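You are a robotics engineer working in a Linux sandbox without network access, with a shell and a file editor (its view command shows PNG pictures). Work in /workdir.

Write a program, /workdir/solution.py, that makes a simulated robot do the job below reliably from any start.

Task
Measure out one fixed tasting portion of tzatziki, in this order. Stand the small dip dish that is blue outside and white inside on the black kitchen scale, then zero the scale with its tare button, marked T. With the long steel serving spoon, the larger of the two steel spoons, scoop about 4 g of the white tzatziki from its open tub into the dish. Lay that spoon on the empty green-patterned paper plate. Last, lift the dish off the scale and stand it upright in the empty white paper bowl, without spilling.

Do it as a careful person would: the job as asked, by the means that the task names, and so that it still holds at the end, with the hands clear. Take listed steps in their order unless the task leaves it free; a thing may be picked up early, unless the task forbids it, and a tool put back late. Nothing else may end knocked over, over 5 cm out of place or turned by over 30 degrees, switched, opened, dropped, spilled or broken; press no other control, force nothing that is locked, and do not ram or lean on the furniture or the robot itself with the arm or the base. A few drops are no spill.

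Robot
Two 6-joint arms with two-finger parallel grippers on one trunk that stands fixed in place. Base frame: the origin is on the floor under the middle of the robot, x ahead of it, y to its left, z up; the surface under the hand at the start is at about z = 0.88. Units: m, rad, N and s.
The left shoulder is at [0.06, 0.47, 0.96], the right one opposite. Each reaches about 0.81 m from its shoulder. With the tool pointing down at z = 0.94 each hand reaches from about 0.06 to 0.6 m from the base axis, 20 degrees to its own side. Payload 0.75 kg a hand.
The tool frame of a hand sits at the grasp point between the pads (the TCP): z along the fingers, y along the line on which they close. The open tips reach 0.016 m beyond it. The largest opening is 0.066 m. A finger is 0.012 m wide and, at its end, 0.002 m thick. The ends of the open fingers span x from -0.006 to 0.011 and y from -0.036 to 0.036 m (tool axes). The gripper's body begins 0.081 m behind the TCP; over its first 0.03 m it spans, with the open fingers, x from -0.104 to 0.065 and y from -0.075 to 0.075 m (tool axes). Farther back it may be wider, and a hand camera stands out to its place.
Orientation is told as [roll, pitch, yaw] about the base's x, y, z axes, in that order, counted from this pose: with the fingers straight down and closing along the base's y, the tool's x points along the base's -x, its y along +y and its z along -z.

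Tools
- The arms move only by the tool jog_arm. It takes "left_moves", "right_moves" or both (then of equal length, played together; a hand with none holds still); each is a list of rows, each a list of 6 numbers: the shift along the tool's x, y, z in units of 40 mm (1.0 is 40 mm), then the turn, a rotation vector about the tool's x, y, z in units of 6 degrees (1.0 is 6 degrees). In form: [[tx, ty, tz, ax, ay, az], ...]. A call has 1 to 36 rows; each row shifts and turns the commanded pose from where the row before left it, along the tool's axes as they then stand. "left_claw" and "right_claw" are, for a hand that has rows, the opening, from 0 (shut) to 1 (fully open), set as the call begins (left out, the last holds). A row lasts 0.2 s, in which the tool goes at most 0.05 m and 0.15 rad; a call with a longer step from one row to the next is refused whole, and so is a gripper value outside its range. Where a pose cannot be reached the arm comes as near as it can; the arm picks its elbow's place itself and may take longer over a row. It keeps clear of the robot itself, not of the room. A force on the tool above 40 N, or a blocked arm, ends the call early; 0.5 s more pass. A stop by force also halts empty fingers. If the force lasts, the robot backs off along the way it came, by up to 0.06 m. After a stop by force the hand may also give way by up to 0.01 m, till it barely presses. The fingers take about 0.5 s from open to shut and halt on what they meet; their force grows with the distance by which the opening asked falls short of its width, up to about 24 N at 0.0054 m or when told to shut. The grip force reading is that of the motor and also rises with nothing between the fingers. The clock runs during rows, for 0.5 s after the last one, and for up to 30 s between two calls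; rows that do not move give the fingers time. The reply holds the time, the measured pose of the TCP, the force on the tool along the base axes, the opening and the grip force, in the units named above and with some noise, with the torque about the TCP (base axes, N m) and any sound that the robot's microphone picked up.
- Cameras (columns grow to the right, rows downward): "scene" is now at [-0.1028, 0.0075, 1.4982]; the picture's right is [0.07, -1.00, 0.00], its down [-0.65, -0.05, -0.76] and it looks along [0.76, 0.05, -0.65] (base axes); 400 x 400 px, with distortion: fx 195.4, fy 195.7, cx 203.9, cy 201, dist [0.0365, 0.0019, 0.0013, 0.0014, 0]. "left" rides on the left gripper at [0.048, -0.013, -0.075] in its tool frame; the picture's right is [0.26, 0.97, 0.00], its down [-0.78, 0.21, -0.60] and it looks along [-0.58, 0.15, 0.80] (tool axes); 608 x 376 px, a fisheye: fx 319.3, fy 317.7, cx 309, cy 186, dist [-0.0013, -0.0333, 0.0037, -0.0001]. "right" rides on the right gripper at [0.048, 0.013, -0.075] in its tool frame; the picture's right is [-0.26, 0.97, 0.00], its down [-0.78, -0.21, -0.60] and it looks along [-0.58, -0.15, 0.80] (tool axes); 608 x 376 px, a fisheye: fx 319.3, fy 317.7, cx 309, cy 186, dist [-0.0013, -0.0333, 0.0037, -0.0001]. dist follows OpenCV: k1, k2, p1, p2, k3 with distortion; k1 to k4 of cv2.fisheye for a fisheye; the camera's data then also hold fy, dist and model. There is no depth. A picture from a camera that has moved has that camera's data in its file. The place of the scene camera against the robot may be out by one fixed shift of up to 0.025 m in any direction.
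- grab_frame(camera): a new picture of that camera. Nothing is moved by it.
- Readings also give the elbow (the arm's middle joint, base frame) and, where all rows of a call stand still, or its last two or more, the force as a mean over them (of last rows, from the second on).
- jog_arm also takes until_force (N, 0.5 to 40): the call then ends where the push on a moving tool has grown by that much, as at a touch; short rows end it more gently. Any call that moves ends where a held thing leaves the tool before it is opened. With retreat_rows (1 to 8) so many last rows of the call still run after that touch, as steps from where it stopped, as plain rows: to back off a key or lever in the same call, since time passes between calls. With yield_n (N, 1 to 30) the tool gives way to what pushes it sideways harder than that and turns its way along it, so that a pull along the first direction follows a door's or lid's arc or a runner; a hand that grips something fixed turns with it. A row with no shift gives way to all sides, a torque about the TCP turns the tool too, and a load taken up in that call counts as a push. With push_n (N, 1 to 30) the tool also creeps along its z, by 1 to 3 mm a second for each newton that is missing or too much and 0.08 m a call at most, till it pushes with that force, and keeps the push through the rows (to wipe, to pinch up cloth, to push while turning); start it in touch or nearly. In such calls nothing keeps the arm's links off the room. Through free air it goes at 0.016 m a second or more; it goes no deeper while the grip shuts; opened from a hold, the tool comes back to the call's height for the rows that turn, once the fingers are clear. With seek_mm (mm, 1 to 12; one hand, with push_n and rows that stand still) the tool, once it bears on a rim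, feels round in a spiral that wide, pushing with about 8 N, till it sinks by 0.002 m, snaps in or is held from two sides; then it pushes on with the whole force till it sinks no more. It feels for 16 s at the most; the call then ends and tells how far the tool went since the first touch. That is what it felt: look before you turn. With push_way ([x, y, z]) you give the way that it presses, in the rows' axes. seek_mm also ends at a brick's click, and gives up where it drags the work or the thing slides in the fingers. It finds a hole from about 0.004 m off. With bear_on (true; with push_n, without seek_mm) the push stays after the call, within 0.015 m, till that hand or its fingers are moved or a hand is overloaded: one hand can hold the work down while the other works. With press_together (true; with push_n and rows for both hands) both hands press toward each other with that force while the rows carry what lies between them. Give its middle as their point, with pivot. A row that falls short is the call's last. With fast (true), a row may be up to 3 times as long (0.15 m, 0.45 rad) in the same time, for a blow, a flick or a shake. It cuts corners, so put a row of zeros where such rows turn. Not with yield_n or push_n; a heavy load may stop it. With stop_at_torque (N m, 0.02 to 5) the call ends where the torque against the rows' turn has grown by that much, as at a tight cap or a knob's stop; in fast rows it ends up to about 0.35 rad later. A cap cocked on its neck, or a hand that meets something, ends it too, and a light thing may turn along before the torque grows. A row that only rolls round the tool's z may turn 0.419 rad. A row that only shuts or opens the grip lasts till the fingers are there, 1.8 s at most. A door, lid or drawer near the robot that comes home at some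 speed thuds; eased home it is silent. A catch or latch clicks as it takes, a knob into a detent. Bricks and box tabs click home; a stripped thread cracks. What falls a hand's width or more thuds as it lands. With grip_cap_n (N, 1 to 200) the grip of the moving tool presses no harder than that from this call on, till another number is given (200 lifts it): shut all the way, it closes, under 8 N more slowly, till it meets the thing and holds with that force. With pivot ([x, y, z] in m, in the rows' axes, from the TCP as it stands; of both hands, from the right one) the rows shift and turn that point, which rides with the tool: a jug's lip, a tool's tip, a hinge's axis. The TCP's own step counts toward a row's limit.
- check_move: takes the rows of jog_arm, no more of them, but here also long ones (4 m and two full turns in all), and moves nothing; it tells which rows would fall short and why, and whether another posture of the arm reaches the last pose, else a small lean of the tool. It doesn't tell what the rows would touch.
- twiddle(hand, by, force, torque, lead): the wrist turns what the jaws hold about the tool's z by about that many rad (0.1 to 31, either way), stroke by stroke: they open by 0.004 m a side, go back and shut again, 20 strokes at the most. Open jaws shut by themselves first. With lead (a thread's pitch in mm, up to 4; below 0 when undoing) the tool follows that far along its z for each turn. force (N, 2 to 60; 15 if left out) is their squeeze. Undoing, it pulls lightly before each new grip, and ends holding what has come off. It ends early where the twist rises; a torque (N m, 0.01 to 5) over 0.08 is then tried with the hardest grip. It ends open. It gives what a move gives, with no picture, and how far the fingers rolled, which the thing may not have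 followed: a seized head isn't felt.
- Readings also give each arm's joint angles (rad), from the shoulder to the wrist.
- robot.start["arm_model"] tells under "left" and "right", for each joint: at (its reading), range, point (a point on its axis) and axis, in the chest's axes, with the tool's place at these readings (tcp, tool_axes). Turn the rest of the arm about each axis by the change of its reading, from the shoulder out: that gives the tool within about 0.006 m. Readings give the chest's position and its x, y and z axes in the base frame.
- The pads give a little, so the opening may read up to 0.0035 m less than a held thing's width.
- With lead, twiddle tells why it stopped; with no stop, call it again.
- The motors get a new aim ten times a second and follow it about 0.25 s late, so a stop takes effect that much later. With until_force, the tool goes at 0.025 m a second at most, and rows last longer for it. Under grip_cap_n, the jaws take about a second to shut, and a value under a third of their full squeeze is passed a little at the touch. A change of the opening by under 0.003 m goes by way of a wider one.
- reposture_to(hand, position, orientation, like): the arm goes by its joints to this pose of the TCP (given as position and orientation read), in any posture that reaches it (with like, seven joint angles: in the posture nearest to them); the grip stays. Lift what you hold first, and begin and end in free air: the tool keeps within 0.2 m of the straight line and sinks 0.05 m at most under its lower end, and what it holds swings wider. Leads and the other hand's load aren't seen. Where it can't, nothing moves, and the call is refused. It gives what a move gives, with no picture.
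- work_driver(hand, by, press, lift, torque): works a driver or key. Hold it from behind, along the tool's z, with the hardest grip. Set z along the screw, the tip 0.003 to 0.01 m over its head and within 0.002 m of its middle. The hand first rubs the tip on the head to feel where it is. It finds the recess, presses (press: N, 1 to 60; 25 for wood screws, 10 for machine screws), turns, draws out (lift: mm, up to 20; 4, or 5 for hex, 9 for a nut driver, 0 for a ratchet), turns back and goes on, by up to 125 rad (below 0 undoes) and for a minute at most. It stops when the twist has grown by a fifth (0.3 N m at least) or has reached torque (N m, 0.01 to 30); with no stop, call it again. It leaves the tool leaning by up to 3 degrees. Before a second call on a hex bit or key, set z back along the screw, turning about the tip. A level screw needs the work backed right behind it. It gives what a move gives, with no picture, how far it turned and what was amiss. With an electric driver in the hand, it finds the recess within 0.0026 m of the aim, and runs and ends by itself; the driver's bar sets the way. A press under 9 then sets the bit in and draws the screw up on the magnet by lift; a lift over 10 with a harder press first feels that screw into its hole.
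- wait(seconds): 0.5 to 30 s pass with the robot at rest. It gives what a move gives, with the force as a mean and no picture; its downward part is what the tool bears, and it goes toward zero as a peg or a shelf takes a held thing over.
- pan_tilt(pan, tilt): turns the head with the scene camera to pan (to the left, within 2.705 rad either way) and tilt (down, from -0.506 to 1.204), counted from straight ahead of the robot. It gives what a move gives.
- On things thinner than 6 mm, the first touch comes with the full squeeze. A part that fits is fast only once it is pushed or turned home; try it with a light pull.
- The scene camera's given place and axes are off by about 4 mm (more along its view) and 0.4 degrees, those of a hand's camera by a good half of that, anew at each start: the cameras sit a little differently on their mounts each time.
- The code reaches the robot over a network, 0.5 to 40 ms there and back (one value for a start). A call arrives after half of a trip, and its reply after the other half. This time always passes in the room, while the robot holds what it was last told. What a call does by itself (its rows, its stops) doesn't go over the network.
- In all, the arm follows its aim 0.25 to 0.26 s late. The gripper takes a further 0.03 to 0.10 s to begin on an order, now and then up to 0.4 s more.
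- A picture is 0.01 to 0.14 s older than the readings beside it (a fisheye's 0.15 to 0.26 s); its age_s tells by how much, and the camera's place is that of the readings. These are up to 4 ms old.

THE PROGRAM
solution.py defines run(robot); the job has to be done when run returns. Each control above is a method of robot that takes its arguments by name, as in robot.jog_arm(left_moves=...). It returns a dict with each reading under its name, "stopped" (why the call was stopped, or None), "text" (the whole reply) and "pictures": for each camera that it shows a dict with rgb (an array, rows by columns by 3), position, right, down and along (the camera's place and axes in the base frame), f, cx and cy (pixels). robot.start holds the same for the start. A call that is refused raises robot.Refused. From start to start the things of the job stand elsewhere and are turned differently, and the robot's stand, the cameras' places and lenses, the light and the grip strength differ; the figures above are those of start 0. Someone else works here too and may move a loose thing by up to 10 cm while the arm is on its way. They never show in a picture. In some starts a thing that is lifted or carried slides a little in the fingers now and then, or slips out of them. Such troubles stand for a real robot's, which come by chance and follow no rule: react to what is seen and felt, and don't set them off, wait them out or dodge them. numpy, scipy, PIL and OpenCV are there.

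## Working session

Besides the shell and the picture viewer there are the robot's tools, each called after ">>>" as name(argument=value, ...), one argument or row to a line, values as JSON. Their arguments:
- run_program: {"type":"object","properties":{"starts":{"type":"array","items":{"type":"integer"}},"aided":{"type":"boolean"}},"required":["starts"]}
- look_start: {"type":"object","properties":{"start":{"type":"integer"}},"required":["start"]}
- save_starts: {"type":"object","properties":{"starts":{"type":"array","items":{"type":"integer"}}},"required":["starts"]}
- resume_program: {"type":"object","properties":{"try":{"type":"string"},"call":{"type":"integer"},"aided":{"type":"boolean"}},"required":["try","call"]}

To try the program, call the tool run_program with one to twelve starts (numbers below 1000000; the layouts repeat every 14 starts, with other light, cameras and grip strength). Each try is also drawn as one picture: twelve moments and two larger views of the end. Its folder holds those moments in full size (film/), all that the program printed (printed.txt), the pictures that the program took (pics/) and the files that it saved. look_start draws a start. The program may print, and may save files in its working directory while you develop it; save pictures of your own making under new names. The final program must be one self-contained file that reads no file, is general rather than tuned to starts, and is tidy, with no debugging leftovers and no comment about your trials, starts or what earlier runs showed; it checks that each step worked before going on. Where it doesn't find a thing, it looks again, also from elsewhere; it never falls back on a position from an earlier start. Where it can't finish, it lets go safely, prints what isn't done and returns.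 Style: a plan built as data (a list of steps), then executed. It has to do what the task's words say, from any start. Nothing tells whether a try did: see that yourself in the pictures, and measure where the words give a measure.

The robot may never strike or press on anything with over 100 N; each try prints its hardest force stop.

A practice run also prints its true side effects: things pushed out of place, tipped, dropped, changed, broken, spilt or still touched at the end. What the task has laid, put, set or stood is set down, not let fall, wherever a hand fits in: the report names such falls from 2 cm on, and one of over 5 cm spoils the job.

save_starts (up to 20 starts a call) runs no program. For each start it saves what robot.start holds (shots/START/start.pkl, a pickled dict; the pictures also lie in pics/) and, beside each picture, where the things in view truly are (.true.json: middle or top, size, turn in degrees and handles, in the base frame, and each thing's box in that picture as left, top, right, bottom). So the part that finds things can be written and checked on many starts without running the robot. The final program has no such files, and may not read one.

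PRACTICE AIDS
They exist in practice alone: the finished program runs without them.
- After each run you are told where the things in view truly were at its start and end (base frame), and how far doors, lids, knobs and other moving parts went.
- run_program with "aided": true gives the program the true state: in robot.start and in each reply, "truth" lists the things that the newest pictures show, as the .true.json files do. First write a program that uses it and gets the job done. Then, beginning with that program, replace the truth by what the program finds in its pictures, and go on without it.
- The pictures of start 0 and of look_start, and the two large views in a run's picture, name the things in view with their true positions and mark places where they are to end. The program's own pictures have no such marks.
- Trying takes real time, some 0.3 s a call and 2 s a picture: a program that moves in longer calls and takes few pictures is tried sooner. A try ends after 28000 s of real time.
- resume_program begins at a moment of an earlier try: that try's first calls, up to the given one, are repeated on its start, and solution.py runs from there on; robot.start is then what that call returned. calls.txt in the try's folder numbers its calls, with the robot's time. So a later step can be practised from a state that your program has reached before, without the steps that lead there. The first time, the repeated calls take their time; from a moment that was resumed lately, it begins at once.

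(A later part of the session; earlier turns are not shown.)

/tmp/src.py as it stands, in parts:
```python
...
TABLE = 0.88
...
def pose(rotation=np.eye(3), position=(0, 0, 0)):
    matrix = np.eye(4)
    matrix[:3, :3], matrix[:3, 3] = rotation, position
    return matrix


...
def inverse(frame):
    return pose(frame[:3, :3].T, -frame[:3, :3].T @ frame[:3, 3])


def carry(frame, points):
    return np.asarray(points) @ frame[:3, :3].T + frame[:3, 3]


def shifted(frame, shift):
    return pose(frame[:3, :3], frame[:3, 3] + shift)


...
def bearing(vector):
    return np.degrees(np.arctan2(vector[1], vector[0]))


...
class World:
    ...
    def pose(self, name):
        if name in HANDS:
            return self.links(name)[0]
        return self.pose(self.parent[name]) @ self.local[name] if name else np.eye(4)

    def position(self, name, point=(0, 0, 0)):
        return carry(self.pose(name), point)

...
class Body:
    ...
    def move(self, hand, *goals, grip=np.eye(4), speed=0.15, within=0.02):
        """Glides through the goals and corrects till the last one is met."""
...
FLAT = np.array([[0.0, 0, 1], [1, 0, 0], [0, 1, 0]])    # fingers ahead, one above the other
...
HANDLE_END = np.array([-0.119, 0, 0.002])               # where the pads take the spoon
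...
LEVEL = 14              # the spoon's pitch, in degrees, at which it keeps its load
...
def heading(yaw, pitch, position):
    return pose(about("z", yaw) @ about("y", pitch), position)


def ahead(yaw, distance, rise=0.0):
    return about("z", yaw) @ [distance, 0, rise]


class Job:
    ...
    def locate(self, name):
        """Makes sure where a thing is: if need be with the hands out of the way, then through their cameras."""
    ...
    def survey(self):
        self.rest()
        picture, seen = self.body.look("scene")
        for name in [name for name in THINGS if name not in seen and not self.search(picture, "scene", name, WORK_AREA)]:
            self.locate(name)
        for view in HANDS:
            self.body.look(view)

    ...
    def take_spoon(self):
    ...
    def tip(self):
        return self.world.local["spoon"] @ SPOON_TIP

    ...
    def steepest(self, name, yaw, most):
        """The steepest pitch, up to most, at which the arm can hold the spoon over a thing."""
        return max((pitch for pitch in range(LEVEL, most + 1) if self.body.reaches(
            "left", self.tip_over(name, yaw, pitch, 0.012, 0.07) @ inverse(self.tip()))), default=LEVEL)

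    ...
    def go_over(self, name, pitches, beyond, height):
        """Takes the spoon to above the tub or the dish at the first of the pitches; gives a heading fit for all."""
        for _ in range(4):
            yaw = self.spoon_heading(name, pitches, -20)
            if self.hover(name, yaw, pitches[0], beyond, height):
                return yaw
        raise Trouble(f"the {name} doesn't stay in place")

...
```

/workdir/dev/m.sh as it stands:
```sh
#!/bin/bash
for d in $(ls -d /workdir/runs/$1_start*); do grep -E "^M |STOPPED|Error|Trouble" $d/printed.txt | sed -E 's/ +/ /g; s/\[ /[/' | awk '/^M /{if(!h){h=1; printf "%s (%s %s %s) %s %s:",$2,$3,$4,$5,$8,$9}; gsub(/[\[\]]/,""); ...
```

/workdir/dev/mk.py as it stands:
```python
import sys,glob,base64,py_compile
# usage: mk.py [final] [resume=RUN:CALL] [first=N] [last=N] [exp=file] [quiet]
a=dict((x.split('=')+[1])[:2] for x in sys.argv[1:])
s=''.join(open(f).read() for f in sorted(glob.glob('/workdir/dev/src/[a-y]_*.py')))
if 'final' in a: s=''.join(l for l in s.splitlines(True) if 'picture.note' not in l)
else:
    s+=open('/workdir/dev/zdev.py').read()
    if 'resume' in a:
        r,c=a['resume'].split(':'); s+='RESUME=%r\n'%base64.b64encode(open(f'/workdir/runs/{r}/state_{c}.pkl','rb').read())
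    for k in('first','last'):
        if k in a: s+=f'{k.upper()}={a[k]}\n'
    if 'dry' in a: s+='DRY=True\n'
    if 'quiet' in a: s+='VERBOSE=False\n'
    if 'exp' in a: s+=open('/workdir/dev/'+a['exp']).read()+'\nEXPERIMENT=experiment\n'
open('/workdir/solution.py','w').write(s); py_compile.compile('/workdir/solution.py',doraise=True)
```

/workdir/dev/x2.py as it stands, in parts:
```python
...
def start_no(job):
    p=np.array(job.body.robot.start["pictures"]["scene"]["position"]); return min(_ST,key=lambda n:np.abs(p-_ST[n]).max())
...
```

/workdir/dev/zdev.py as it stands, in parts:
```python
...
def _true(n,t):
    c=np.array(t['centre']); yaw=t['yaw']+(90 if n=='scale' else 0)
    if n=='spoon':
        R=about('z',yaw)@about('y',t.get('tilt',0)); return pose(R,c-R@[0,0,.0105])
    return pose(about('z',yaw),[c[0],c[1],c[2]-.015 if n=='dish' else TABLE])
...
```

>>> run_program(
  starts=[12,14,1,2,5,3,13,18,15],
  aided=true,
)

```text
start 12: the program ran to its end; ended at 133 s after 74 calls; force stops 0; side effects: serving spoon is still touched; picture: runs/051_start12/film.png
truly, at the start (base frame, m): dip dish middle [0.276, -0.058, 0.895], turned -100.0 degrees; kitchen scale pan top [0.498, -0.1, 0.898], turned -90.0 degrees; kitchen scale tare button middle [0.394, -0.155, 0.899], slid to -0.0 (shut 0.0, open 0.002); serving spoon middle [0.315, 0.183, 0.89], turned 0.0 degrees; tzatziki tub middle [0.525, 0.141, 0.914], turned -98.0 degrees; paper plate middle [0.381, 0.395, 0.891], turned -5.0 degrees; paper bowl middle [0.31, -0.24, 0.901], turned -90.0 degrees; kitchen scale middle [0.48, -0.1, 0.889], turned -90.0 degrees; tzatziki tub lid middle [0.7, 0.15, 0.885], turned -90.0 degrees
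truly, at the end (base frame, m): dip dish middle [0.276, -0.058, 0.895], turned -100.0 degrees; kitchen scale pan top [0.498, -0.1, 0.898], turned -90.0 degrees; kitchen scale tare button middle [0.394, -0.155, 0.899], slid to -0.0 (shut 0.0, open 0.002); serving spoon middle [0.422, 0.16, 1.002], turned -9.0 degrees; tzatziki tub middle [0.525, 0.141, 0.914], turned -98.0 degrees; paper plate middle [0.381, 0.395, 0.891], turned -5.0 degrees; paper bowl middle [0.31, -0.24, 0.901], turned -90.0 degrees; kitchen scale middle [0.48, -0.1, 0.889], turned -90.0 degrees; tzatziki tub lid middle [0.7, 0.15, 0.885], turned -90.0 degrees
truly, parts that move: kitchen scale tare button slides from 0 (shut) to 2 (open) mm: -0 at the start, -0 to -0 on the way, -0 at the end
....................................................................................................................................................................................................................................................................................................................................................................................................................................................................................................................................................................................................................................................................................................................................................................................................................................................................................................................................................................................................................................................................................................................................................................................................................................................................................................................................................................................................................................................................................................................................................................................................................................................................................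...............................................................................................................................................................................................................................................................................................................................................................................................................................................................................................................................................................................................................................................................................................................................................................................................................................................................................................................

start 14: the program ran to its end; ended at 139 s after 75 calls; force stops 0; side effects: serving spoon is still touched; serving spoon does not stay where it was left; picture: runs/051_start14/film.png
truly, at the start (base frame, m): dip dish middle [0.316, -0.06, 0.895], turned 111.0 degrees; kitchen scale pan top [0.548, -0.15, 0.898], turned -90.0 degrees; kitchen scale tare button middle [0.444, -0.205, 0.899], slid to -0.0 (shut 0.0, open 0.002); serving spoon middle [0.365, 0.133, 0.89], turned 0.0 degrees; tzatziki tub middle [0.544, 0.027, 0.914], turned -4.0 degrees; paper plate middle [0.368, 0.309, 0.891], turned 1.0 degrees; paper bowl middle [0.36, -0.29, 0.901], turned -90.0 degrees; kitchen scale middle [0.53, -0.15, 0.889], turned -90.0 degrees
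truly, at the end (base frame, m): dip dish middle [0.316, -0.06, 0.895], turned 111.0 degrees; kitchen scale pan top [0.548, -0.15, 0.898], turned -90.0 degrees; serving spoon middle [0.443, 0.051, 1.007], turned -24.0 degrees; tzatziki tub middle [0.544, 0.027, 0.914], turned -4.0 degrees; paper plate middle [0.368, 0.309, 0.891], turned 1.0 degrees; paper bowl middle [0.36, -0.29, 0.901], turned -90.0 degrees; kitchen scale middle [0.53, -0.15, 0.889], turned -90.0 degrees; tzatziki tub lid middle [0.75, 0.1, 0.885], turned -90.0 degrees
truly, parts that move: kitchen scale tare button slides from 0 (shut) to 2 (open) mm: -0 at the start, -0 to -0 on the way, -0 at the end
..................................................................................................................................................................................................................................................................................................................................................................................................................................................................................................................................................................................................................................................................................................................................................................................................................................................................................................................................................................................................................................................................................................................................................................................................................................................................................................................................................................................................................................................................................................................................................................................................................................................................................................................................................................................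.................................................................................................................................................................................................................................................................................................................................................................................................................................................................................................................................................................................................................................................................................................................................................................................................................

start 1: the program ran to its end; ended at 199 s after 111 calls; force stops 0; side effects: serving spoon is still touched; picture: runs/051_start1/film.png
truly, at the start (base frame, m): dip dish middle [0.302, -0.028, 0.895], turned 179.0 degrees; kitchen scale pan top [0.498, -0.15, 0.898], turned -90.0 degrees; kitchen scale tare button middle [0.394, -0.205, 0.899], slid to -0.0 (shut 0.0, open 0.002); serving spoon middle [0.315, 0.133, 0.89], turned 0.0 degrees; tzatziki tub middle [0.496, 0.02, 0.914], turned 97.0 degrees; paper plate middle [0.371, 0.425, 0.891], turned -17.0 degrees; paper bowl middle [0.31, -0.29, 0.901], turned -90.0 degrees; kitchen scale middle [0.48, -0.15, 0.889], turned -90.0 degrees
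truly, at the end (base frame, m): dip dish middle [0.302, -0.028, 0.895], turned 179.0 degrees; kitchen scale pan top [0.498, -0.15, 0.898], turned -90.0 degrees; serving spoon middle [0.404, 0.064, 1.007], turned -21.0 degrees; tzatziki tub middle [0.496, 0.02, 0.914], turned 97.0 degrees; paper plate middle [0.371, 0.425, 0.891], turned -17.0 degrees; paper bowl middle [0.31, -0.29, 0.901], turned -90.0 degrees; kitchen scale middle [0.48, -0.15, 0.889], turned -90.0 degrees; tzatziki tub lid middle [0.7, 0.1, 0.885], turned -90.0 degrees
truly, parts that move: kitchen scale tare button slides from 0 (shut) to 2 (open) mm: -0 at the start, -0 to -0 on the way, -0 at the end
.................................................................................................................................................................................................................................................................................................................................................................................................................................................................................................................................................................................................................................................................................................................................................................................................................................................................................................................................................................................................................................................................................................................................................................................................................................................................................................................................................................................................................................................................................................................................................................................................................................................................................................................................................................................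..................................................................................................................................................................................................................................................................................................................................................................................................................................................................................................................................................................................................................................................................................................................................................................................................................

start 2: the program ran to its end; ended at 83 s after 50 calls; force stops 0; side effects: serving spoon was dropped, not set down; picture: runs/051_start2/film.png
truly, at the start (base frame, m): dip dish middle [0.287, -0.058, 0.895], turned 33.0 degrees; kitchen scale pan top [0.498, -0.2, 0.898], turned -90.0 degrees; kitchen scale tare button middle [0.394, -0.255, 0.899], slid to -0.0 (shut 0.0, open 0.002); serving spoon middle [0.315, 0.083, 0.89], turned 0.0 degrees; tzatziki tub middle [0.536, 0.029, 0.914], turned 83.0 degrees; paper plate middle [0.383, 0.314, 0.891], turned -82.0 degrees; paper bowl middle [0.31, -0.34, 0.901], turned -90.0 degrees; kitchen scale middle [0.48, -0.2, 0.889], turned -90.0 degrees
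truly, at the end (base frame, m): dip dish middle [0.287, -0.058, 0.895], turned 33.0 degrees; kitchen scale pan top [0.498, -0.2, 0.898], turned -90.0 degrees; serving spoon middle [0.483, 0.081, 0.954], turned -42.0 degrees; tzatziki tub middle [0.536, 0.029, 0.914], turned 83.0 degrees; paper plate middle [0.383, 0.314, 0.891], turned -82.0 degrees; paper bowl middle [0.31, -0.34, 0.901], turned -90.0 degrees; kitchen scale middle [0.48, -0.2, 0.889], turned -90.0 degrees; tzatziki tub lid middle [0.7, 0.05, 0.885], turned -90.0 degrees
truly, parts that move: kitchen scale tare button slides from 0 (shut) to 2 (open) mm: -0 at the start, -0 to -0 on the way, -0 at the end
..................................................................................................................................................................................................................................................................................................................................................................................................................................................................................................................................................................................................................................................................................................................................................................................................................................................................................................................................................................................................................................................................................................................................................................................................................................................................................................................................................................................................................................................................................................................................................................................................................................................................................................................................................................................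.................................................................................................................................................................................................................................................................................................................................................................................................................................................................................................................................................................................................................................................................................................................................................................................................................

start 5: the program ran to its end; ended at 137 s after 75 calls; force stops 0; side effects: serving spoon is still touched; picture: runs/051_start5/film.png
truly, at the start (base frame, m): dip dish middle [0.288, -0.125, 0.895], turned 168.0 degrees; kitchen scale pan top [0.498, -0.15, 0.898], turned -90.0 degrees; kitchen scale tare button middle [0.394, -0.205, 0.899], slid to -0.0 (shut 0.0, open 0.002); serving spoon middle [0.315, 0.133, 0.89], turned 0.0 degrees; tzatziki tub middle [0.552, 0.069, 0.914], turned -179.0 degrees; paper plate middle [0.366, 0.341, 0.891], turned -87.0 degrees; paper bowl middle [0.31, -0.29, 0.901], turned -90.0 degrees; kitchen scale middle [0.48, -0.15, 0.889], turned -90.0 degrees
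truly, at the end (base frame, m): dip dish middle [0.288, -0.125, 0.895], turned 168.0 degrees; kitchen scale pan top [0.498, -0.15, 0.898], turned -90.0 degrees; serving spoon middle [0.445, 0.083, 1.005], turned -24.0 degrees; tzatziki tub middle [0.552, 0.069, 0.914], turned -179.0 degrees; paper plate middle [0.366, 0.341, 0.891], turned -87.0 degrees; paper bowl middle [0.31, -0.29, 0.901], turned -90.0 degrees; kitchen scale middle [0.48, -0.15, 0.889], turned -90.0 degrees; tzatziki tub lid middle [0.7, 0.1, 0.885], turned -90.0 degrees
truly, parts that move: kitchen scale tare button slides from 0 (shut) to 2 (open) mm: -0 at the start, -0 to -0 on the way, -0 at the end
..............................................................................................................................................................................................................................................................................................................................................................................................................................................................................................................................................................................................................................................................................................................................................................................................................................................................................................................................................................................................................................................................................................................................................................................................................................................................................................................................................................................................................................................................................................................................................................................................................................................................................................................................................................................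.....................................................................................................................................................................................................................................................................................................................................................................................................................................................................................................................................................................................................................................................................................................................................................................................................................

start 3: the program ran to its end; ended at 137 s after 77 calls; force stops 0; side effects: serving spoon is still touched; picture: runs/051_start3/film.png
truly, at the start (base frame, m): dip dish middle [0.268, 0.035, 0.895], turned -114.0 degrees; kitchen scale pan top [0.498, -0.1, 0.898], turned -90.0 degrees; kitchen scale tare button middle [0.394, -0.155, 0.899], slid to -0.0 (shut 0.0, open 0.002); serving spoon middle [0.315, 0.183, 0.89], turned 0.0 degrees; tzatziki tub middle [0.51, 0.067, 0.914], turned -167.0 degrees; paper plate middle [0.396, 0.373, 0.891], turned -178.0 degrees; paper bowl middle [0.31, -0.24, 0.901], turned -90.0 degrees; kitchen scale middle [0.48, -0.1, 0.889], turned -90.0 degrees; tzatziki tub lid middle [0.7, 0.15, 0.885], turned -90.0 degrees
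truly, at the end (base frame, m): dip dish middle [0.268, 0.035, 0.895], turned -114.0 degrees; kitchen scale pan top [0.498, -0.1, 0.898], turned -90.0 degrees; kitchen scale tare button middle [0.394, -0.155, 0.899], slid to -0.0 (shut 0.0, open 0.002); serving spoon middle [0.416, 0.111, 1.007], turned -16.0 degrees; tzatziki tub middle [0.51, 0.067, 0.914], turned -167.0 degrees; paper plate middle [0.396, 0.373, 0.891], turned -178.0 degrees; paper bowl middle [0.31, -0.24, 0.901], turned -90.0 degrees; kitchen scale middle [0.48, -0.1, 0.889], turned -90.0 degrees; tzatziki tub lid middle [0.7, 0.15, 0.885], turned -90.0 degrees
truly, parts that move: kitchen scale tare button slides from 0 (shut) to 2 (open) mm: -0 at the start, -0 to -0 on the way, -0 at the end
.................................................................................................................................................................................................................................................................................................................................................................................................................................................................................................................................................................................................................................................................................................................................................................................................................................................................................................................................................................................................................................................................................................................................................................................................................................................................................................................................................................................................................................................................................................................................................................................................................................................................................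..................................................................................................................................................................................................................................................................................................................................................................................................................................................................................................................................................................................................................................................................................................................................................................................................................................................................................................................

start 13: the program ran to its end; ended at 138 s after 77 calls; force stops 0; side effects: serving spoon is still touched; serving spoon does not stay where it was left; picture: runs/051_start13/film.png
truly, at the start (base frame, m): dip dish middle [0.311, -0.085, 0.895], turned -84.0 degrees; kitchen scale pan top [0.498, -0.15, 0.898], turned -90.0 degrees; kitchen scale tare button middle [0.394, -0.205, 0.899], slid to -0.0 (shut 0.0, open 0.002); serving spoon middle [0.315, 0.133, 0.89], turned 0.0 degrees; tzatziki tub middle [0.522, 0.028, 0.914], turned 81.0 degrees; paper plate middle [0.415, 0.321, 0.891], turned -90.0 degrees; paper bowl middle [0.31, -0.29, 0.901], turned -90.0 degrees; kitchen scale middle [0.48, -0.15, 0.889], turned -90.0 degrees
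truly, at the end (base frame, m): dip dish middle [0.311, -0.085, 0.895], turned -84.0 degrees; kitchen scale pan top [0.498, -0.15, 0.898], turned -90.0 degrees; kitchen scale tare button middle [0.394, -0.205, 0.899], slid to -0.0 (shut 0.0, open 0.002); serving spoon middle [0.428, 0.069, 0.998], turned -25.0 degrees; tzatziki tub middle [0.522, 0.028, 0.914], turned 81.0 degrees; paper plate middle [0.415, 0.321, 0.891], turned -90.0 degrees; paper bowl middle [0.31, -0.29, 0.901], turned -90.0 degrees; kitchen scale middle [0.48, -0.15, 0.889], turned -90.0 degrees; tzatziki tub lid middle [0.7, 0.1, 0.885], turned -90.0 degrees
truly, parts that move: kitchen scale tare button slides from 0 (shut) to 2 (open) mm: -0 at the start, -0 to -0 on the way, -0 at the end
..................................................................................................................................................................................................................................................................................................................................................................................................................................................................................................................................................................................................................................................................................................................................................................................................................................................................................................................................................................................................................................................................................................................................................................................................................................................................................................................................................................................................................................................................................................................................................................................................................................................................................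.................................................................................................................................................................................................................................................................................................................................................................................................................................................................................................................................................................................................................................................................................................................................................................................................................................................................................................................

start 18: the program ran to its end; ended at 138 s after 76 calls; force stops 0; side effects: serving spoon is still touched; picture: runs/051_start18/film.png
truly, at the start (base frame, m): dip dish middle [0.265, -0.018, 0.895], turned -133.0 degrees; kitchen scale pan top [0.498, -0.15, 0.898], turned -90.0 degrees; kitchen scale tare button middle [0.394, -0.205, 0.899], slid to -0.0 (shut 0.0, open 0.002); serving spoon middle [0.315, 0.133, 0.89], turned 0.0 degrees; tzatziki tub middle [0.535, 0.073, 0.914], turned 0.0 degrees; paper plate middle [0.36, 0.418, 0.891], turned -116.0 degrees; paper bowl middle [0.31, -0.29, 0.901], turned -90.0 degrees; kitchen scale middle [0.48, -0.15, 0.889], turned -90.0 degrees; tzatziki tub lid middle [0.7, 0.1, 0.885], turned -90.0 degrees
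truly, at the end (base frame, m): dip dish middle [0.265, -0.018, 0.895], turned -133.0 degrees; kitchen scale pan top [0.498, -0.15, 0.898], turned -90.0 degrees; kitchen scale tare button middle [0.394, -0.205, 0.899], slid to -0.0 (shut 0.0, open 0.002); serving spoon middle [0.438, 0.1, 1.004], turned -21.0 degrees; tzatziki tub middle [0.535, 0.073, 0.914], turned 0.0 degrees; paper plate middle [0.36, 0.418, 0.891], turned -116.0 degrees; paper bowl middle [0.31, -0.29, 0.901], turned -90.0 degrees; kitchen scale middle [0.48, -0.15, 0.889], turned -90.0 degrees; tzatziki tub lid middle [0.7, 0.1, 0.885], turned -90.0 degrees
truly, parts that move: kitchen scale tare button slides from 0 (shut) to 2 (open) mm: -0 at the start, -0 to -0 on the way, -0 at the end
....................................................................................................................................................................................................................................................................................................................................................................................................................................................................................................................................................................................................................................................................................................................................................................................................................................................................................................................................................................................................................................................................................................................................................................................................................................................................................................................................................................................................................................................................................................................................................................................................................................................................................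...............................................................................................................................................................................................................................................................................................................................................................................................................................................................................................................................................................................................................................................................................................................................................................................................................................................................................................................

start 15: the program ran to its end; ended at 135 s after 76 calls; force stops 0; side effects: serving spoon is still touched; picture: runs/051_start15/film.png
truly, at the start (base frame, m): dip dish middle [0.302, -0.028, 0.895], turned 179.0 degrees; kitchen scale pan top [0.498, -0.15, 0.898], turned -90.0 degrees; kitchen scale tare button middle [0.394, -0.205, 0.899], slid to -0.0 (shut 0.0, open 0.002); serving spoon middle [0.315, 0.133, 0.89], turned 0.0 degrees; tzatziki tub middle [0.496, 0.02, 0.914], turned 97.0 degrees; paper plate middle [0.371, 0.425, 0.891], turned -17.0 degrees; paper bowl middle [0.31, -0.29, 0.901], turned -90.0 degrees; kitchen scale middle [0.48, -0.15, 0.889], turned -90.0 degrees
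truly, at the end (base frame, m): dip dish middle [0.302, -0.028, 0.895], turned 179.0 degrees; kitchen scale pan top [0.498, -0.15, 0.898], turned -90.0 degrees; kitchen scale tare button middle [0.394, -0.205, 0.899], slid to -0.0 (shut 0.0, open 0.002); serving spoon middle [0.399, 0.058, 1.009], turned -19.0 degrees; tzatziki tub middle [0.496, 0.02, 0.914], turned 97.0 degrees; paper plate middle [0.371, 0.425, 0.891], turned -17.0 degrees; paper bowl middle [0.31, -0.29, 0.901], turned -90.0 degrees; kitchen scale middle [0.48, -0.15, 0.889], turned -90.0 degrees; tzatziki tub lid middle [0.7, 0.1, 0.885], turned -90.0 degrees
truly, parts that move: kitchen scale tare button slides from 0 (shut) to 2 (open) mm: -0 at the start, -0 to -0 on the way, -0 at the end
...................................................................................................................................................................................................................................................................................................................................................................................................................................................................................................................................................................................................................................................................................................................................................................................................................................................................................................................................................................................................................................................................................................................................................................................................................................................................................................................................................................................................................................................................................................................................................................................................................................................................................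................................................................................................................................................................................................................................................................................................................................................................................................................................................................................................................................................................................................................................................................................................................................................................................................................................................................................................................
```

```bash
cd /workdir/dev && ./m.sh 051; grep -h "^T0" ../runs/051_start*/printed.txt | head -1
```

```text
1 (3 -119 6) w2.7 f7.4: | -1,4 y3 p7 | -2,4 y3 p7 | -2,5 y3 p6 | -1,5 y3 p6 | -1,6 y4 p6 | -0,8 y3 p7 | 0,13 y3 p7
12 (3 -119 6) w2.5 f8.7: | 2,2 y-0 p6 | 1,3 y1 p6 | -3,2 y2 p7 | -3,2 y2 p7 | -0,2 y-0 p6 | -1,-0 y0 p6 | -0,2 y0 p6
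13 (3 -119 15) w2.4 f11.6: | 3,7 y0 p6 | 3,9 y-1 p6 | 3,12 y-3 p6 | 3,13 y-3 p6 | 4,13 y-3 p6 | 6,19 y-5 p6 | 6,21 y-5 p6
14 (3 -119 6) w2.3 f9.0: | 2,4 y-0 p6 | 3,6 y-0 p7 | 1,5 y0 p6 | 1,4 y-0 p6 | 2,8 y-1 p6 | 2,1 y-1 p6 | 1,-0 y-4 p6
15 (3 -119 15) w2.0 f16.5: | 0,4 y-0 p5 | 1,2 y0 p5 | 1,3 y1 p5 | 0,5 y-0 p5 | 1,6 y-0 p5 | 2,7 y-0 p5 | 1,6 y-0 p5
18 (3 -119 15) w2.2 f15.9: | 2,4 y-1 p6 | 2,4 y-0 p5 | -1,0 y-2 p6 | -1,-3 y0 p6 | -1,-1 y-0 p6 | -0,-0 y-0 p6 | -0,-4 y-1 p6
2 (3 -119 10) w2.4 f10.0: | 4,3 y1 p6 | 3,6 y2 p6 | 3,18 y-0 p8 < STOPPED 50 stopped in row 22 (left hand): the held thing left the too> < raise Trouble(f"the {hand} arm didn't finish its move ({stopped})")> <<run_path>.Trouble: the left arm didn't finish its move (stopped in ro>
3 (3 -119 10) w2.2 f10.7: | -1,-1 y1 p7 | -0,-0 y1 p7 | -1,1 y2 p7 | -1,1 y2 p6 | -0,0 y4 p6 | -0,2 y4 p6 | 0,3 y4 p5
5 (3 -119 10) w2.3 f10.6: | 2,2 y0 p7 | 2,4 y1 p7 | 1,-10 y-1 p8 | 1,-11 y-0 p5 | 2,-10 y-2 p6 | 2,-12 y-2 p6 | 2,-12 y-3 p6
T0 [{'name': 'serving spoon', 'centre': [0.4, 0.054, 1.012], 'size': [0.268, 0.057, 0.021], 'yaw': -21.0, 'tilt': 13, 'foot_top_z': [0.971, 1.052], 'handles': [[0.366, 0.067, 1.019]]}] {'name': 'serving spoon', 'centre': [0.4, 0.054, 1.012], 'size': [0.268, 0.057, 0.021], 'yaw': -21.0, 'tilt': 13, 'foot_top_z': [0.971, 1.052], 'handles': [[0.366, 0.067, 1.019]]}
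```

```bash
cd /workdir/dev && cat > x2_body.py <<'E'
VAR={12:(-1,-119,200),14:(-1,-119,200),1:(-1,-119,200),2:(0,-100,200),5:(0,-100,200),3:(0,-100,200),13:(0,-80,200),18:(0,-80,200),15:(0,-80,200)}
def experiment(job):
    global VERBOSE,PAD,HANDLE_END
    VERBOSE=False; w,b=job.world,job.body; n=start_no(job)
    y,x,cap=VAR[n]
    PAD=pose(position=(y/1000,0,0)); HANDLE_END=np.array([x/1000,0,np.interp(x,[-110,-90,-60],[.002,.0025,.0065])])
    job.survey(); job.take_spoon(); job.locate('tub')
    yaw=job.go_over("tub",(LEVEL,52),.025,.1); st=job.steepest("tub",yaw,62)
    home=w.pose('left'); tip=job.tip(); tub=w.position('tub'); ims=[]
    off=w.position('scale')-_true('scale',b._ts)[:3,3]
    def at(p,h=.1,s=0): return heading(yaw,p,[*(tub+ahead(yaw,.01)+ahead(yaw+90,s))[:2],TABLE+h])
    def go(*g,speed=.06): b.move('left',*g,grip=tip,speed=speed,within=.05)
    def S():
        t=[t for t in b.robot.last.get('truth') or [] if 'serving' in t['name']][0]
        return pose(FLAT)@inverse(w.pose('left'))@shifted(_true('spoon',t),off)
    def M(tag):
        b.move('left',home,speed=.06,within=.05); s=S()
        r=b.robot.grab_frame(camera='left'); ims.append(r['pictures']['left']['rgb'][:300,240:400])
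        print('M',n,y,x,cap,'x','t%.0f'%b.robot.time,'w%.1f f%.1f'%(w.opening['left']*1000,b.robot.last.get('left_finger_force',0)),'h',carry(s,HANDLE_END)*1000,'yaw %.1f pitch %.1f'%(bearing(s[:3,0]),-np.degrees(np.arcsin(s[2,0]))))
        cv2.imwrite('strip.png',np.hstack(ims)[:,:,::-1])
    M('start')
    for k in range(3):
        go(at(23)); print('F',n,end=' ')
        for i in range(14):
            go(at(30),at(30),at(30),at(23),speed=.11); s=S(); print('%.0f/%.0f'%(carry(s,HANDLE_END)[1]*1000,s[1,3]*1000),end=' ')
        print(); M('pulses')
    go(at(st)); go(*[at(st-5),at(st),at(st),at(st)]*2,speed=.1); M('steep')
E
cat sn.py x2_body.py > x2.py; python3 mk.py exp=x2.py quiet
```

```text
(no output)
```

>>> run_program(
  starts=[12,14,1,2,5,3,13,18,15],
  aided=true,
)

```text
start 12: the program ran to its end; ended at 72 s after 51 calls; force stops 0; side effects: serving spoon was dropped, not set down; picture: runs/052_start12/film.png
truly, at the start (base frame, m): dip dish middle [0.276, -0.058, 0.895], turned -100.0 degrees; kitchen scale pan top [0.498, -0.1, 0.898], turned -90.0 degrees; kitchen scale tare button middle [0.394, -0.155, 0.899], slid to -0.0 (shut 0.0, open 0.002); serving spoon middle [0.315, 0.183, 0.89], turned 0.0 degrees; tzatziki tub middle [0.525, 0.141, 0.914], turned -98.0 degrees; paper plate middle [0.381, 0.395, 0.891], turned -5.0 degrees; paper bowl middle [0.31, -0.24, 0.901], turned -90.0 degrees; kitchen scale middle [0.48, -0.1, 0.889], turned -90.0 degrees; tzatziki tub lid middle [0.7, 0.15, 0.885], turned -90.0 degrees
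truly, at the end (base frame, m): dip dish middle [0.276, -0.058, 0.895], turned -100.0 degrees; kitchen scale pan top [0.498, -0.1, 0.898], turned -90.0 degrees; kitchen scale tare button middle [0.394, -0.155, 0.899], slid to -0.0 (shut 0.0, open 0.002); serving spoon middle [0.482, 0.203, 0.954], turned -60.0 degrees; tzatziki tub middle [0.525, 0.141, 0.914], turned -98.0 degrees; paper plate middle [0.381, 0.395, 0.891], turned -5.0 degrees; paper bowl middle [0.31, -0.24, 0.901], turned -90.0 degrees; kitchen scale middle [0.48, -0.1, 0.889], turned -90.0 degrees; tzatziki tub lid middle [0.7, 0.15, 0.885], turned -90.0 degrees
truly, parts that move: kitchen scale tare button slides from 0 (shut) to 2 (open) mm: -0 at the start, -0 to -0 on the way, -0 at the end
..................................................................................................................................................................................................................................................................................................................................................................................................................................................................................................................................................................................................................................................................................................................................................................................................................................................................................................................................................................................................................................................................................................................................................................................................................................................................................................................................................................................................................................................................................................................................................................................................................................................................................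.................................................................................................................................................................................................................................................................................................................................................................................................................................................................................................................................................................................................................................................................................................................................................................................................................................................................................................................

start 14: the program ran to its end; ended at 82 s after 55 calls; force stops 0; side effects: none; picture: runs/052_start14/film.png
truly, at the start (base frame, m): dip dish middle [0.316, -0.06, 0.895], turned 111.0 degrees; kitchen scale pan top [0.548, -0.15, 0.898], turned -90.0 degrees; kitchen scale tare button middle [0.444, -0.205, 0.899], slid to -0.0 (shut 0.0, open 0.002); serving spoon middle [0.365, 0.133, 0.89], turned 0.0 degrees; tzatziki tub middle [0.544, 0.027, 0.914], turned -4.0 degrees; paper plate middle [0.368, 0.309, 0.891], turned 1.0 degrees; paper bowl middle [0.36, -0.29, 0.901], turned -90.0 degrees; kitchen scale middle [0.53, -0.15, 0.889], turned -90.0 degrees
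truly, at the end (base frame, m): dip dish middle [0.316, -0.06, 0.895], turned 111.0 degrees; kitchen scale pan top [0.548, -0.15, 0.898], turned -90.0 degrees; serving spoon middle [0.514, 0.11, 0.952], turned -77.0 degrees; tzatziki tub middle [0.543, 0.027, 0.914], turned -4.0 degrees; paper plate middle [0.368, 0.309, 0.891], turned 1.0 degrees; paper bowl middle [0.36, -0.29, 0.901], turned -90.0 degrees; kitchen scale middle [0.53, -0.15, 0.889], turned -90.0 degrees
truly, parts that move: kitchen scale tare button slides from 0 (shut) to 2 (open) mm: -0 at the start, -0 to -0 on the way, -0 at the end
.....................................................................................................................................................................................................................................................................................................................................................................................................................................................................................................................................................................................................................................................................................................................................................................................................................................................................................................................................................................................................................................................................................................................................................................................................................................................................................................................................................................................................................................................................................................................................................................................................................................................................................................................................................................................................................................................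..............................................................................................................................................................................................................................................................................................................................................................................................................................................................................................................................................................................................................................................................................................................................................

start 1: the program ran to its end; ended at 143 s after 88 calls; force stops 0; side effects: serving spoon is still touched; picture: runs/052_start1/film.png
truly, at the start (base frame, m): dip dish middle [0.302, -0.028, 0.895], turned 179.0 degrees; kitchen scale pan top [0.498, -0.15, 0.898], turned -90.0 degrees; kitchen scale tare button middle [0.394, -0.205, 0.899], slid to -0.0 (shut 0.0, open 0.002); serving spoon middle [0.315, 0.133, 0.89], turned 0.0 degrees; tzatziki tub middle [0.496, 0.02, 0.914], turned 97.0 degrees; paper plate middle [0.371, 0.425, 0.891], turned -17.0 degrees; paper bowl middle [0.31, -0.29, 0.901], turned -90.0 degrees; kitchen scale middle [0.48, -0.15, 0.889], turned -90.0 degrees
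truly, at the end (base frame, m): dip dish middle [0.302, -0.028, 0.895], turned 179.0 degrees; kitchen scale pan top [0.498, -0.15, 0.898], turned -90.0 degrees; serving spoon middle [0.405, 0.064, 1.005], turned -23.0 degrees; tzatziki tub middle [0.496, 0.02, 0.914], turned 97.0 degrees; paper plate middle [0.371, 0.425, 0.891], turned -17.0 degrees; paper bowl middle [0.31, -0.29, 0.901], turned -90.0 degrees; kitchen scale middle [0.48, -0.15, 0.889], turned -90.0 degrees; tzatziki tub lid middle [0.7, 0.1, 0.885], turned -90.0 degrees
truly, parts that move: kitchen scale tare button slides from 0 (shut) to 2 (open) mm: -0 at the start, -0 to -0 on the way, -0 at the end
.................................................................................................................................................................................................................................................................................................................................................................................................................................................................................................................................................................................................................................................................................................................................................................................................................................................................................................................................................................................................................................................................................................................................................................................................................................................................................................................................................................................................................................................................................................................................................................................................................................................................................................................................................................................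..................................................................................................................................................................................................................................................................................................................................................................................................................................................................................................................................................................................................................................................................................................................................................................................................................

start 2: the program ran to its end; ended at 114 s after 77 calls; force stops 0; side effects: none; picture: runs/052_start2/film.png
truly, at the start (base frame, m): dip dish middle [0.287, -0.058, 0.895], turned 33.0 degrees; kitchen scale pan top [0.498, -0.2, 0.898], turned -90.0 degrees; kitchen scale tare button middle [0.394, -0.255, 0.899], slid to -0.0 (shut 0.0, open 0.002); serving spoon middle [0.315, 0.083, 0.89], turned 0.0 degrees; tzatziki tub middle [0.536, 0.029, 0.914], turned 83.0 degrees; paper plate middle [0.383, 0.314, 0.891], turned -82.0 degrees; paper bowl middle [0.31, -0.34, 0.901], turned -90.0 degrees; kitchen scale middle [0.48, -0.2, 0.889], turned -90.0 degrees
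truly, at the end (base frame, m): dip dish middle [0.287, -0.058, 0.895], turned 33.0 degrees; kitchen scale pan top [0.498, -0.2, 0.898], turned -90.0 degrees; serving spoon middle [0.492, 0.15, 0.932], turned -83.0 degrees; tzatziki tub middle [0.535, 0.029, 0.914], turned 83.0 degrees; paper plate middle [0.406, 0.296, 0.891], turned -70.0 degrees; paper bowl middle [0.31, -0.34, 0.901], turned -90.0 degrees; kitchen scale middle [0.48, -0.2, 0.889], turned -90.0 degrees; tzatziki tub lid middle [0.7, 0.05, 0.885], turned -90.0 degrees
truly, parts that move: kitchen scale tare button slides from 0 (shut) to 2 (open) mm: -0 at the start, -0 to -0 on the way, -0 at the end
...................................................................................................................................................................................................................................................................................................................................................................................................................................................................................................................................................................................................................................................................................................................................................................................................................................................................................................................................................................................................................................................................................................................................................................................................................................................................................................................................................................................................................................................................................................................................................................................................................................................................................................................................................................................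................................................................................................................................................................................................................................................................................................................................................................................................................................................................................................................................................................................................................................................................................................................................................................................................................

start 5: the program ran to its end; ended at 20 s after 15 calls; force stops 0; side effects: none; picture: runs/052_start5/film.png
truly, at the start (base frame, m): dip dish middle [0.288, -0.125, 0.895], turned 168.0 degrees; kitchen scale pan top [0.498, -0.15, 0.898], turned -90.0 degrees; kitchen scale tare button middle [0.394, -0.205, 0.899], slid to -0.0 (shut 0.0, open 0.002); serving spoon middle [0.315, 0.133, 0.89], turned 0.0 degrees; tzatziki tub middle [0.552, 0.069, 0.914], turned -179.0 degrees; paper plate middle [0.366, 0.341, 0.891], turned -87.0 degrees; paper bowl middle [0.31, -0.29, 0.901], turned -90.0 degrees; kitchen scale middle [0.48, -0.15, 0.889], turned -90.0 degrees
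truly, at the end (base frame, m): dip dish middle [0.288, -0.125, 0.895], turned 168.0 degrees; kitchen scale pan top [0.498, -0.15, 0.898], turned -90.0 degrees; serving spoon middle [0.338, 0.073, 0.891], turned -12.0 degrees; tzatziki tub middle [0.552, 0.069, 0.914], turned -179.0 degrees; paper plate middle [0.366, 0.341, 0.891], turned -87.0 degrees; paper bowl middle [0.31, -0.29, 0.901], turned -90.0 degrees; kitchen scale middle [0.48, -0.15, 0.889], turned -90.0 degrees; tzatziki tub lid middle [0.7, 0.1, 0.885], turned -90.0 degrees
truly, parts that move: kitchen scale tare button slides from 0 (shut) to 2 (open) mm: -0 at the start, -0 to -0 on the way, -0 at the end
..............................................................................................................................................................................................................................................................................................................................................................................................................................................................................................................................................................................................................................................................................................................................................................................................................................................................................................................................................................................................................................................................................................................................................................................................................................................................................................................................................................................................................................................................................................................................................................................................................................................................................................................................................................................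.....................................................................................................................................................................................................................................................................................................................................................................................................................................................................................................................................................................................................................................................................................................................................................................................................................

start 3: the program ran to its end; ended at 22 s after 16 calls; force stops 0; side effects: serving spoon is still touched; picture: runs/052_start3/film.png
truly, at the start (base frame, m): dip dish middle [0.268, 0.035, 0.895], turned -114.0 degrees; kitchen scale pan top [0.498, -0.1, 0.898], turned -90.0 degrees; kitchen scale tare button middle [0.394, -0.155, 0.899], slid to -0.0 (shut 0.0, open 0.002); serving spoon middle [0.315, 0.183, 0.89], turned 0.0 degrees; tzatziki tub middle [0.51, 0.067, 0.914], turned -167.0 degrees; paper plate middle [0.396, 0.373, 0.891], turned -178.0 degrees; paper bowl middle [0.31, -0.24, 0.901], turned -90.0 degrees; kitchen scale middle [0.48, -0.1, 0.889], turned -90.0 degrees; tzatziki tub lid middle [0.7, 0.15, 0.885], turned -90.0 degrees
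truly, at the end (base frame, m): dip dish middle [0.268, 0.035, 0.895], turned -114.0 degrees; kitchen scale pan top [0.498, -0.1, 0.898], turned -90.0 degrees; kitchen scale tare button middle [0.394, -0.155, 0.899], slid to -0.0 (shut 0.0, open 0.002); serving spoon middle [0.408, 0.171, 0.891], turned -7.0 degrees; tzatziki tub middle [0.51, 0.067, 0.914], turned -167.0 degrees; paper plate middle [0.396, 0.373, 0.891], turned -178.0 degrees; paper bowl middle [0.31, -0.24, 0.901], turned -90.0 degrees; kitchen scale middle [0.48, -0.1, 0.889], turned -90.0 degrees; tzatziki tub lid middle [0.7, 0.15, 0.885], turned -90.0 degrees
truly, parts that move: kitchen scale tare button slides from 0 (shut) to 2 (open) mm: -0 at the start, -0 to -0 on the way, -0 at the end
..................................................................................................................................................................................................................................................................................................................................................................................................................................................................................................................................................................................................................................................................................................................................................................................................................................................................................................................................................................................................................................................................................................................................................................................................................................................................................................................................................................................................................................................................................................................................................................................................................................................................................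.................................................................................................................................................................................................................................................................................................................................................................................................................................................................................................................................................................................................................................................................................................................................................................................................................................................................................................................

start 13: the program ran to its end; ended at 54 s after 39 calls; force stops 0; side effects: serving spoon is still touched; picture: runs/052_start13/film.png
truly, at the start (base frame, m): dip dish middle [0.311, -0.085, 0.895], turned -84.0 degrees; kitchen scale pan top [0.498, -0.15, 0.898], turned -90.0 degrees; kitchen scale tare button middle [0.394, -0.205, 0.899], slid to -0.0 (shut 0.0, open 0.002); serving spoon middle [0.315, 0.133, 0.89], turned 0.0 degrees; tzatziki tub middle [0.522, 0.028, 0.914], turned 81.0 degrees; paper plate middle [0.415, 0.321, 0.891], turned -90.0 degrees; paper bowl middle [0.31, -0.29, 0.901], turned -90.0 degrees; kitchen scale middle [0.48, -0.15, 0.889], turned -90.0 degrees
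truly, at the end (base frame, m): dip dish middle [0.311, -0.085, 0.895], turned -84.0 degrees; kitchen scale pan top [0.498, -0.15, 0.898], turned -90.0 degrees; kitchen scale tare button middle [0.394, -0.205, 0.899], slid to -0.0 (shut 0.0, open 0.002); serving spoon middle [0.264, 0.129, 0.918], turned 1.0 degrees; tzatziki tub middle [0.522, 0.028, 0.914], turned 81.0 degrees; paper plate middle [0.415, 0.321, 0.891], turned -90.0 degrees; paper bowl middle [0.31, -0.29, 0.901], turned -90.0 degrees; kitchen scale middle [0.48, -0.15, 0.889], turned -90.0 degrees
truly, parts that move: kitchen scale tare button slides from 0 (shut) to 2 (open) mm: -0 at the start, -0 to -0 on the way, -0 at the end
.....................................................................................................................................................................................................................................................................................................................................................................................................................................................................................................................................................................................................................................................................................................................................................................................................................................................................................................................................................................................................................................................................................................................................................................................................................................................................................................................................................................................................................................................................................................................................................................................................................................................................................................................................................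..............................................................................................................................................................................................................................................................................................................................................................................................................................................................................................................................................................................................................................................................................................................................................................................................................................................

start 18: the program ran to its end; ended at 53 s after 39 calls; force stops 0; side effects: none; picture: runs/052_start18/film.png
truly, at the start (base frame, m): dip dish middle [0.265, -0.018, 0.895], turned -133.0 degrees; kitchen scale pan top [0.498, -0.15, 0.898], turned -90.0 degrees; kitchen scale tare button middle [0.394, -0.205, 0.899], slid to -0.0 (shut 0.0, open 0.002); serving spoon middle [0.315, 0.133, 0.89], turned 0.0 degrees; tzatziki tub middle [0.535, 0.073, 0.914], turned 0.0 degrees; paper plate middle [0.36, 0.418, 0.891], turned -116.0 degrees; paper bowl middle [0.31, -0.29, 0.901], turned -90.0 degrees; kitchen scale middle [0.48, -0.15, 0.889], turned -90.0 degrees; tzatziki tub lid middle [0.7, 0.1, 0.885], turned -90.0 degrees
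truly, at the end (base frame, m): dip dish middle [0.265, -0.018, 0.895], turned -133.0 degrees; kitchen scale pan top [0.498, -0.15, 0.898], turned -90.0 degrees; kitchen scale tare button middle [0.394, -0.205, 0.899], slid to -0.0 (shut 0.0, open 0.002); serving spoon middle [0.248, 0.127, 0.883], turned -1.0 degrees; tzatziki tub middle [0.535, 0.073, 0.914], turned 0.0 degrees; paper plate middle [0.36, 0.418, 0.891], turned -116.0 degrees; paper bowl middle [0.31, -0.29, 0.901], turned -90.0 degrees; kitchen scale middle [0.48, -0.15, 0.889], turned -90.0 degrees
truly, parts that move: kitchen scale tare button slides from 0 (shut) to 2 (open) mm: -0 at the start, -0 to -0 on the way, -0 at the end
....................................................................................................................................................................................................................................................................................................................................................................................................................................................................................................................................................................................................................................................................................................................................................................................................................................................................................................................................................................................................................................................................................................................................................................................................................................................................................................................................................................................................................................................................................................................................................................................................................................................................................................................................................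...............................................................................................................................................................................................................................................................................................................................................................................................................................................................................................................................................................................................................................................................................................................................................................................................................................................

start 15: the program ran to its end; ended at 43 s after 31 calls; force stops 0; side effects: serving spoon is still touched; picture: runs/052_start15/film.png
truly, at the start (base frame, m): dip dish middle [0.302, -0.028, 0.895], turned 179.0 degrees; kitchen scale pan top [0.498, -0.15, 0.898], turned -90.0 degrees; kitchen scale tare button middle [0.394, -0.205, 0.899], slid to -0.0 (shut 0.0, open 0.002); serving spoon middle [0.315, 0.133, 0.89], turned 0.0 degrees; tzatziki tub middle [0.496, 0.02, 0.914], turned 97.0 degrees; paper plate middle [0.371, 0.425, 0.891], turned -17.0 degrees; paper bowl middle [0.31, -0.29, 0.901], turned -90.0 degrees; kitchen scale middle [0.48, -0.15, 0.889], turned -90.0 degrees
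truly, at the end (base frame, m): dip dish middle [0.302, -0.028, 0.895], turned 179.0 degrees; kitchen scale pan top [0.498, -0.15, 0.898], turned -90.0 degrees; kitchen scale tare button middle [0.394, -0.205, 0.899], slid to -0.0 (shut 0.0, open 0.002); serving spoon middle [0.267, 0.132, 0.889], turned -3.0 degrees; tzatziki tub middle [0.496, 0.02, 0.914], turned 97.0 degrees; paper plate middle [0.371, 0.425, 0.891], turned -17.0 degrees; paper bowl middle [0.31, -0.29, 0.901], turned -90.0 degrees; kitchen scale middle [0.48, -0.15, 0.889], turned -90.0 degrees
truly, parts that move: kitchen scale tare button slides from 0 (shut) to 2 (open) mm: -0 at the start, -0 to -0 on the way, -0 at the end
.....................................................................................................................................................................................................................................................................................................................................................................................................................................................................................................................................................................................................................................................................................................................................................................................................................................................................................................................................................................................................................................................................................................................................................................................................................................................................................................................................................................................................................................................................................................................................................................................................................................................................................................................................................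..............................................................................................................................................................................................................................................................................................................................................................................................................................................................................................................................................................................................................................................................................................................................................................................................................................................
```

```bash
cd /workdir/dev && ./m.sh 052; grep -h "^F " ../runs/052_start*/printed.txt | cut -c1-130
```

```text
1 (-1 -119 200) w1.9 f33.2: | 4,3 y-1 p4 | 5,8 y-2 p4 | 6,16 y-5 p4 | 6,17 y-4 p4 | 6,16 y-3 p4
12 (-1 -119 200) w1.9 f33.6: | 2,-0 y-1 p5 | 5,18 y-8 p6 <F 12 17/1 18/1 18/1 STOPPED 51 stopped in row 6 (left hand): the held > < raise Trouble(f"the {hand} arm didn't finish its move ({stopped})")> <<run_path>.Trouble: the left arm didn't finish its move (stopped in ro>
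 < raise Trouble(f"the {hand} arm fell short")> <<run_path>.Trouble: the left arm fell short>
14 (-1 -119 200) w1.8 f33.3: | 3,1 y-1 p5 | 4,15 y-6 p4 <F 14 14/2 15/2 16/4 16/4 19/5 STOPPED 55 stopped in row 7 (left hand):> < raise Trouble(f"the {hand} arm didn't finish its move ({stopped})")> <<run_path>.Trouble: the left arm didn't finish its move (stopped in ro>
 < raise Trouble("the spoon isn't where it was")> <<run_path>.Trouble: the spoon isn't where it was>
 < raise Trouble("the spoon isn't where it was")> <<run_path>.Trouble: the spoon isn't where it was>
2 (0 -100 200) w1.7 f32.5: | 2,-0 y-2 p6 | 2,4 y-7 p6 <F 2 6/-8 5/-8 5/-8 8/-4 9/-3 8/-2 7/-2 8/-1 8/-0 13/2 12/2 13/3 STOPPE> < raise Trouble(f"the {hand} arm didn't finish its move ({stopped})")> <<run_path>.Trouble: the left arm didn't finish its move (stopped in ro>
 < raise Trouble(f"the {name} isn't in the fingers")> <<run_path>.Trouble: the spoon isn't in the fingers>
 < raise Trouble(f"the {name} isn't in the fingers")> <<run_path>.Trouble: the spoon isn't in the fingers>
F 1 2/0 2/1 3/1 3/1 3/2 3/2 8/3 7/2 7/3 7/2 7/2 7/3 7/2 8/2 
F 1 8/2 8/2 6/2 8/2 15/4 14/4 14/5 13/3 15/4 15/5 15/5 15/5 15/6 15/5 
F 1 14/6 14/5 14/6 15/6 15/6 15/6 16/7 16/8 17/8 17/8 15/7 16/8 16/8 16/8 
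F 12 0/-2 3/-2 2/-3 6/-3 7/-3 6/-3 7/-3 13/-1 13/-1 13/1 13/-0 18/2 16/1 18/2 
F 12 17/1 18/1 18/1   STOPPED 51 stopped in row 6 (left hand): the held thing left the tool; the commanded pose is now the measure
F 14 6/-2 6/-2 5/-2 5/-2 7/-2 5/-2 5/-2 6/-1 6/-0 6/-1 6/-0 7/1 7/-0 14/2 
F 14 14/2 15/2 16/4 16/4 19/5   STOPPED 55 stopped in row 7 (left hand): the held thing left the tool; the commanded pose is now t
F 2 0/-5 1/-5 1/-7 2/-7 1/-7 2/-7 3/-7 3/-7 3/-7 2/-8 2/-8 4/-8 4/-8 4/-8 
F 2 6/-8 5/-8 5/-8 8/-4 9/-3 8/-2 7/-2 8/-1 8/-0 13/2 12/2 13/3   STOPPED 77 stopped in row 5 (left hand): the held thing left the
```

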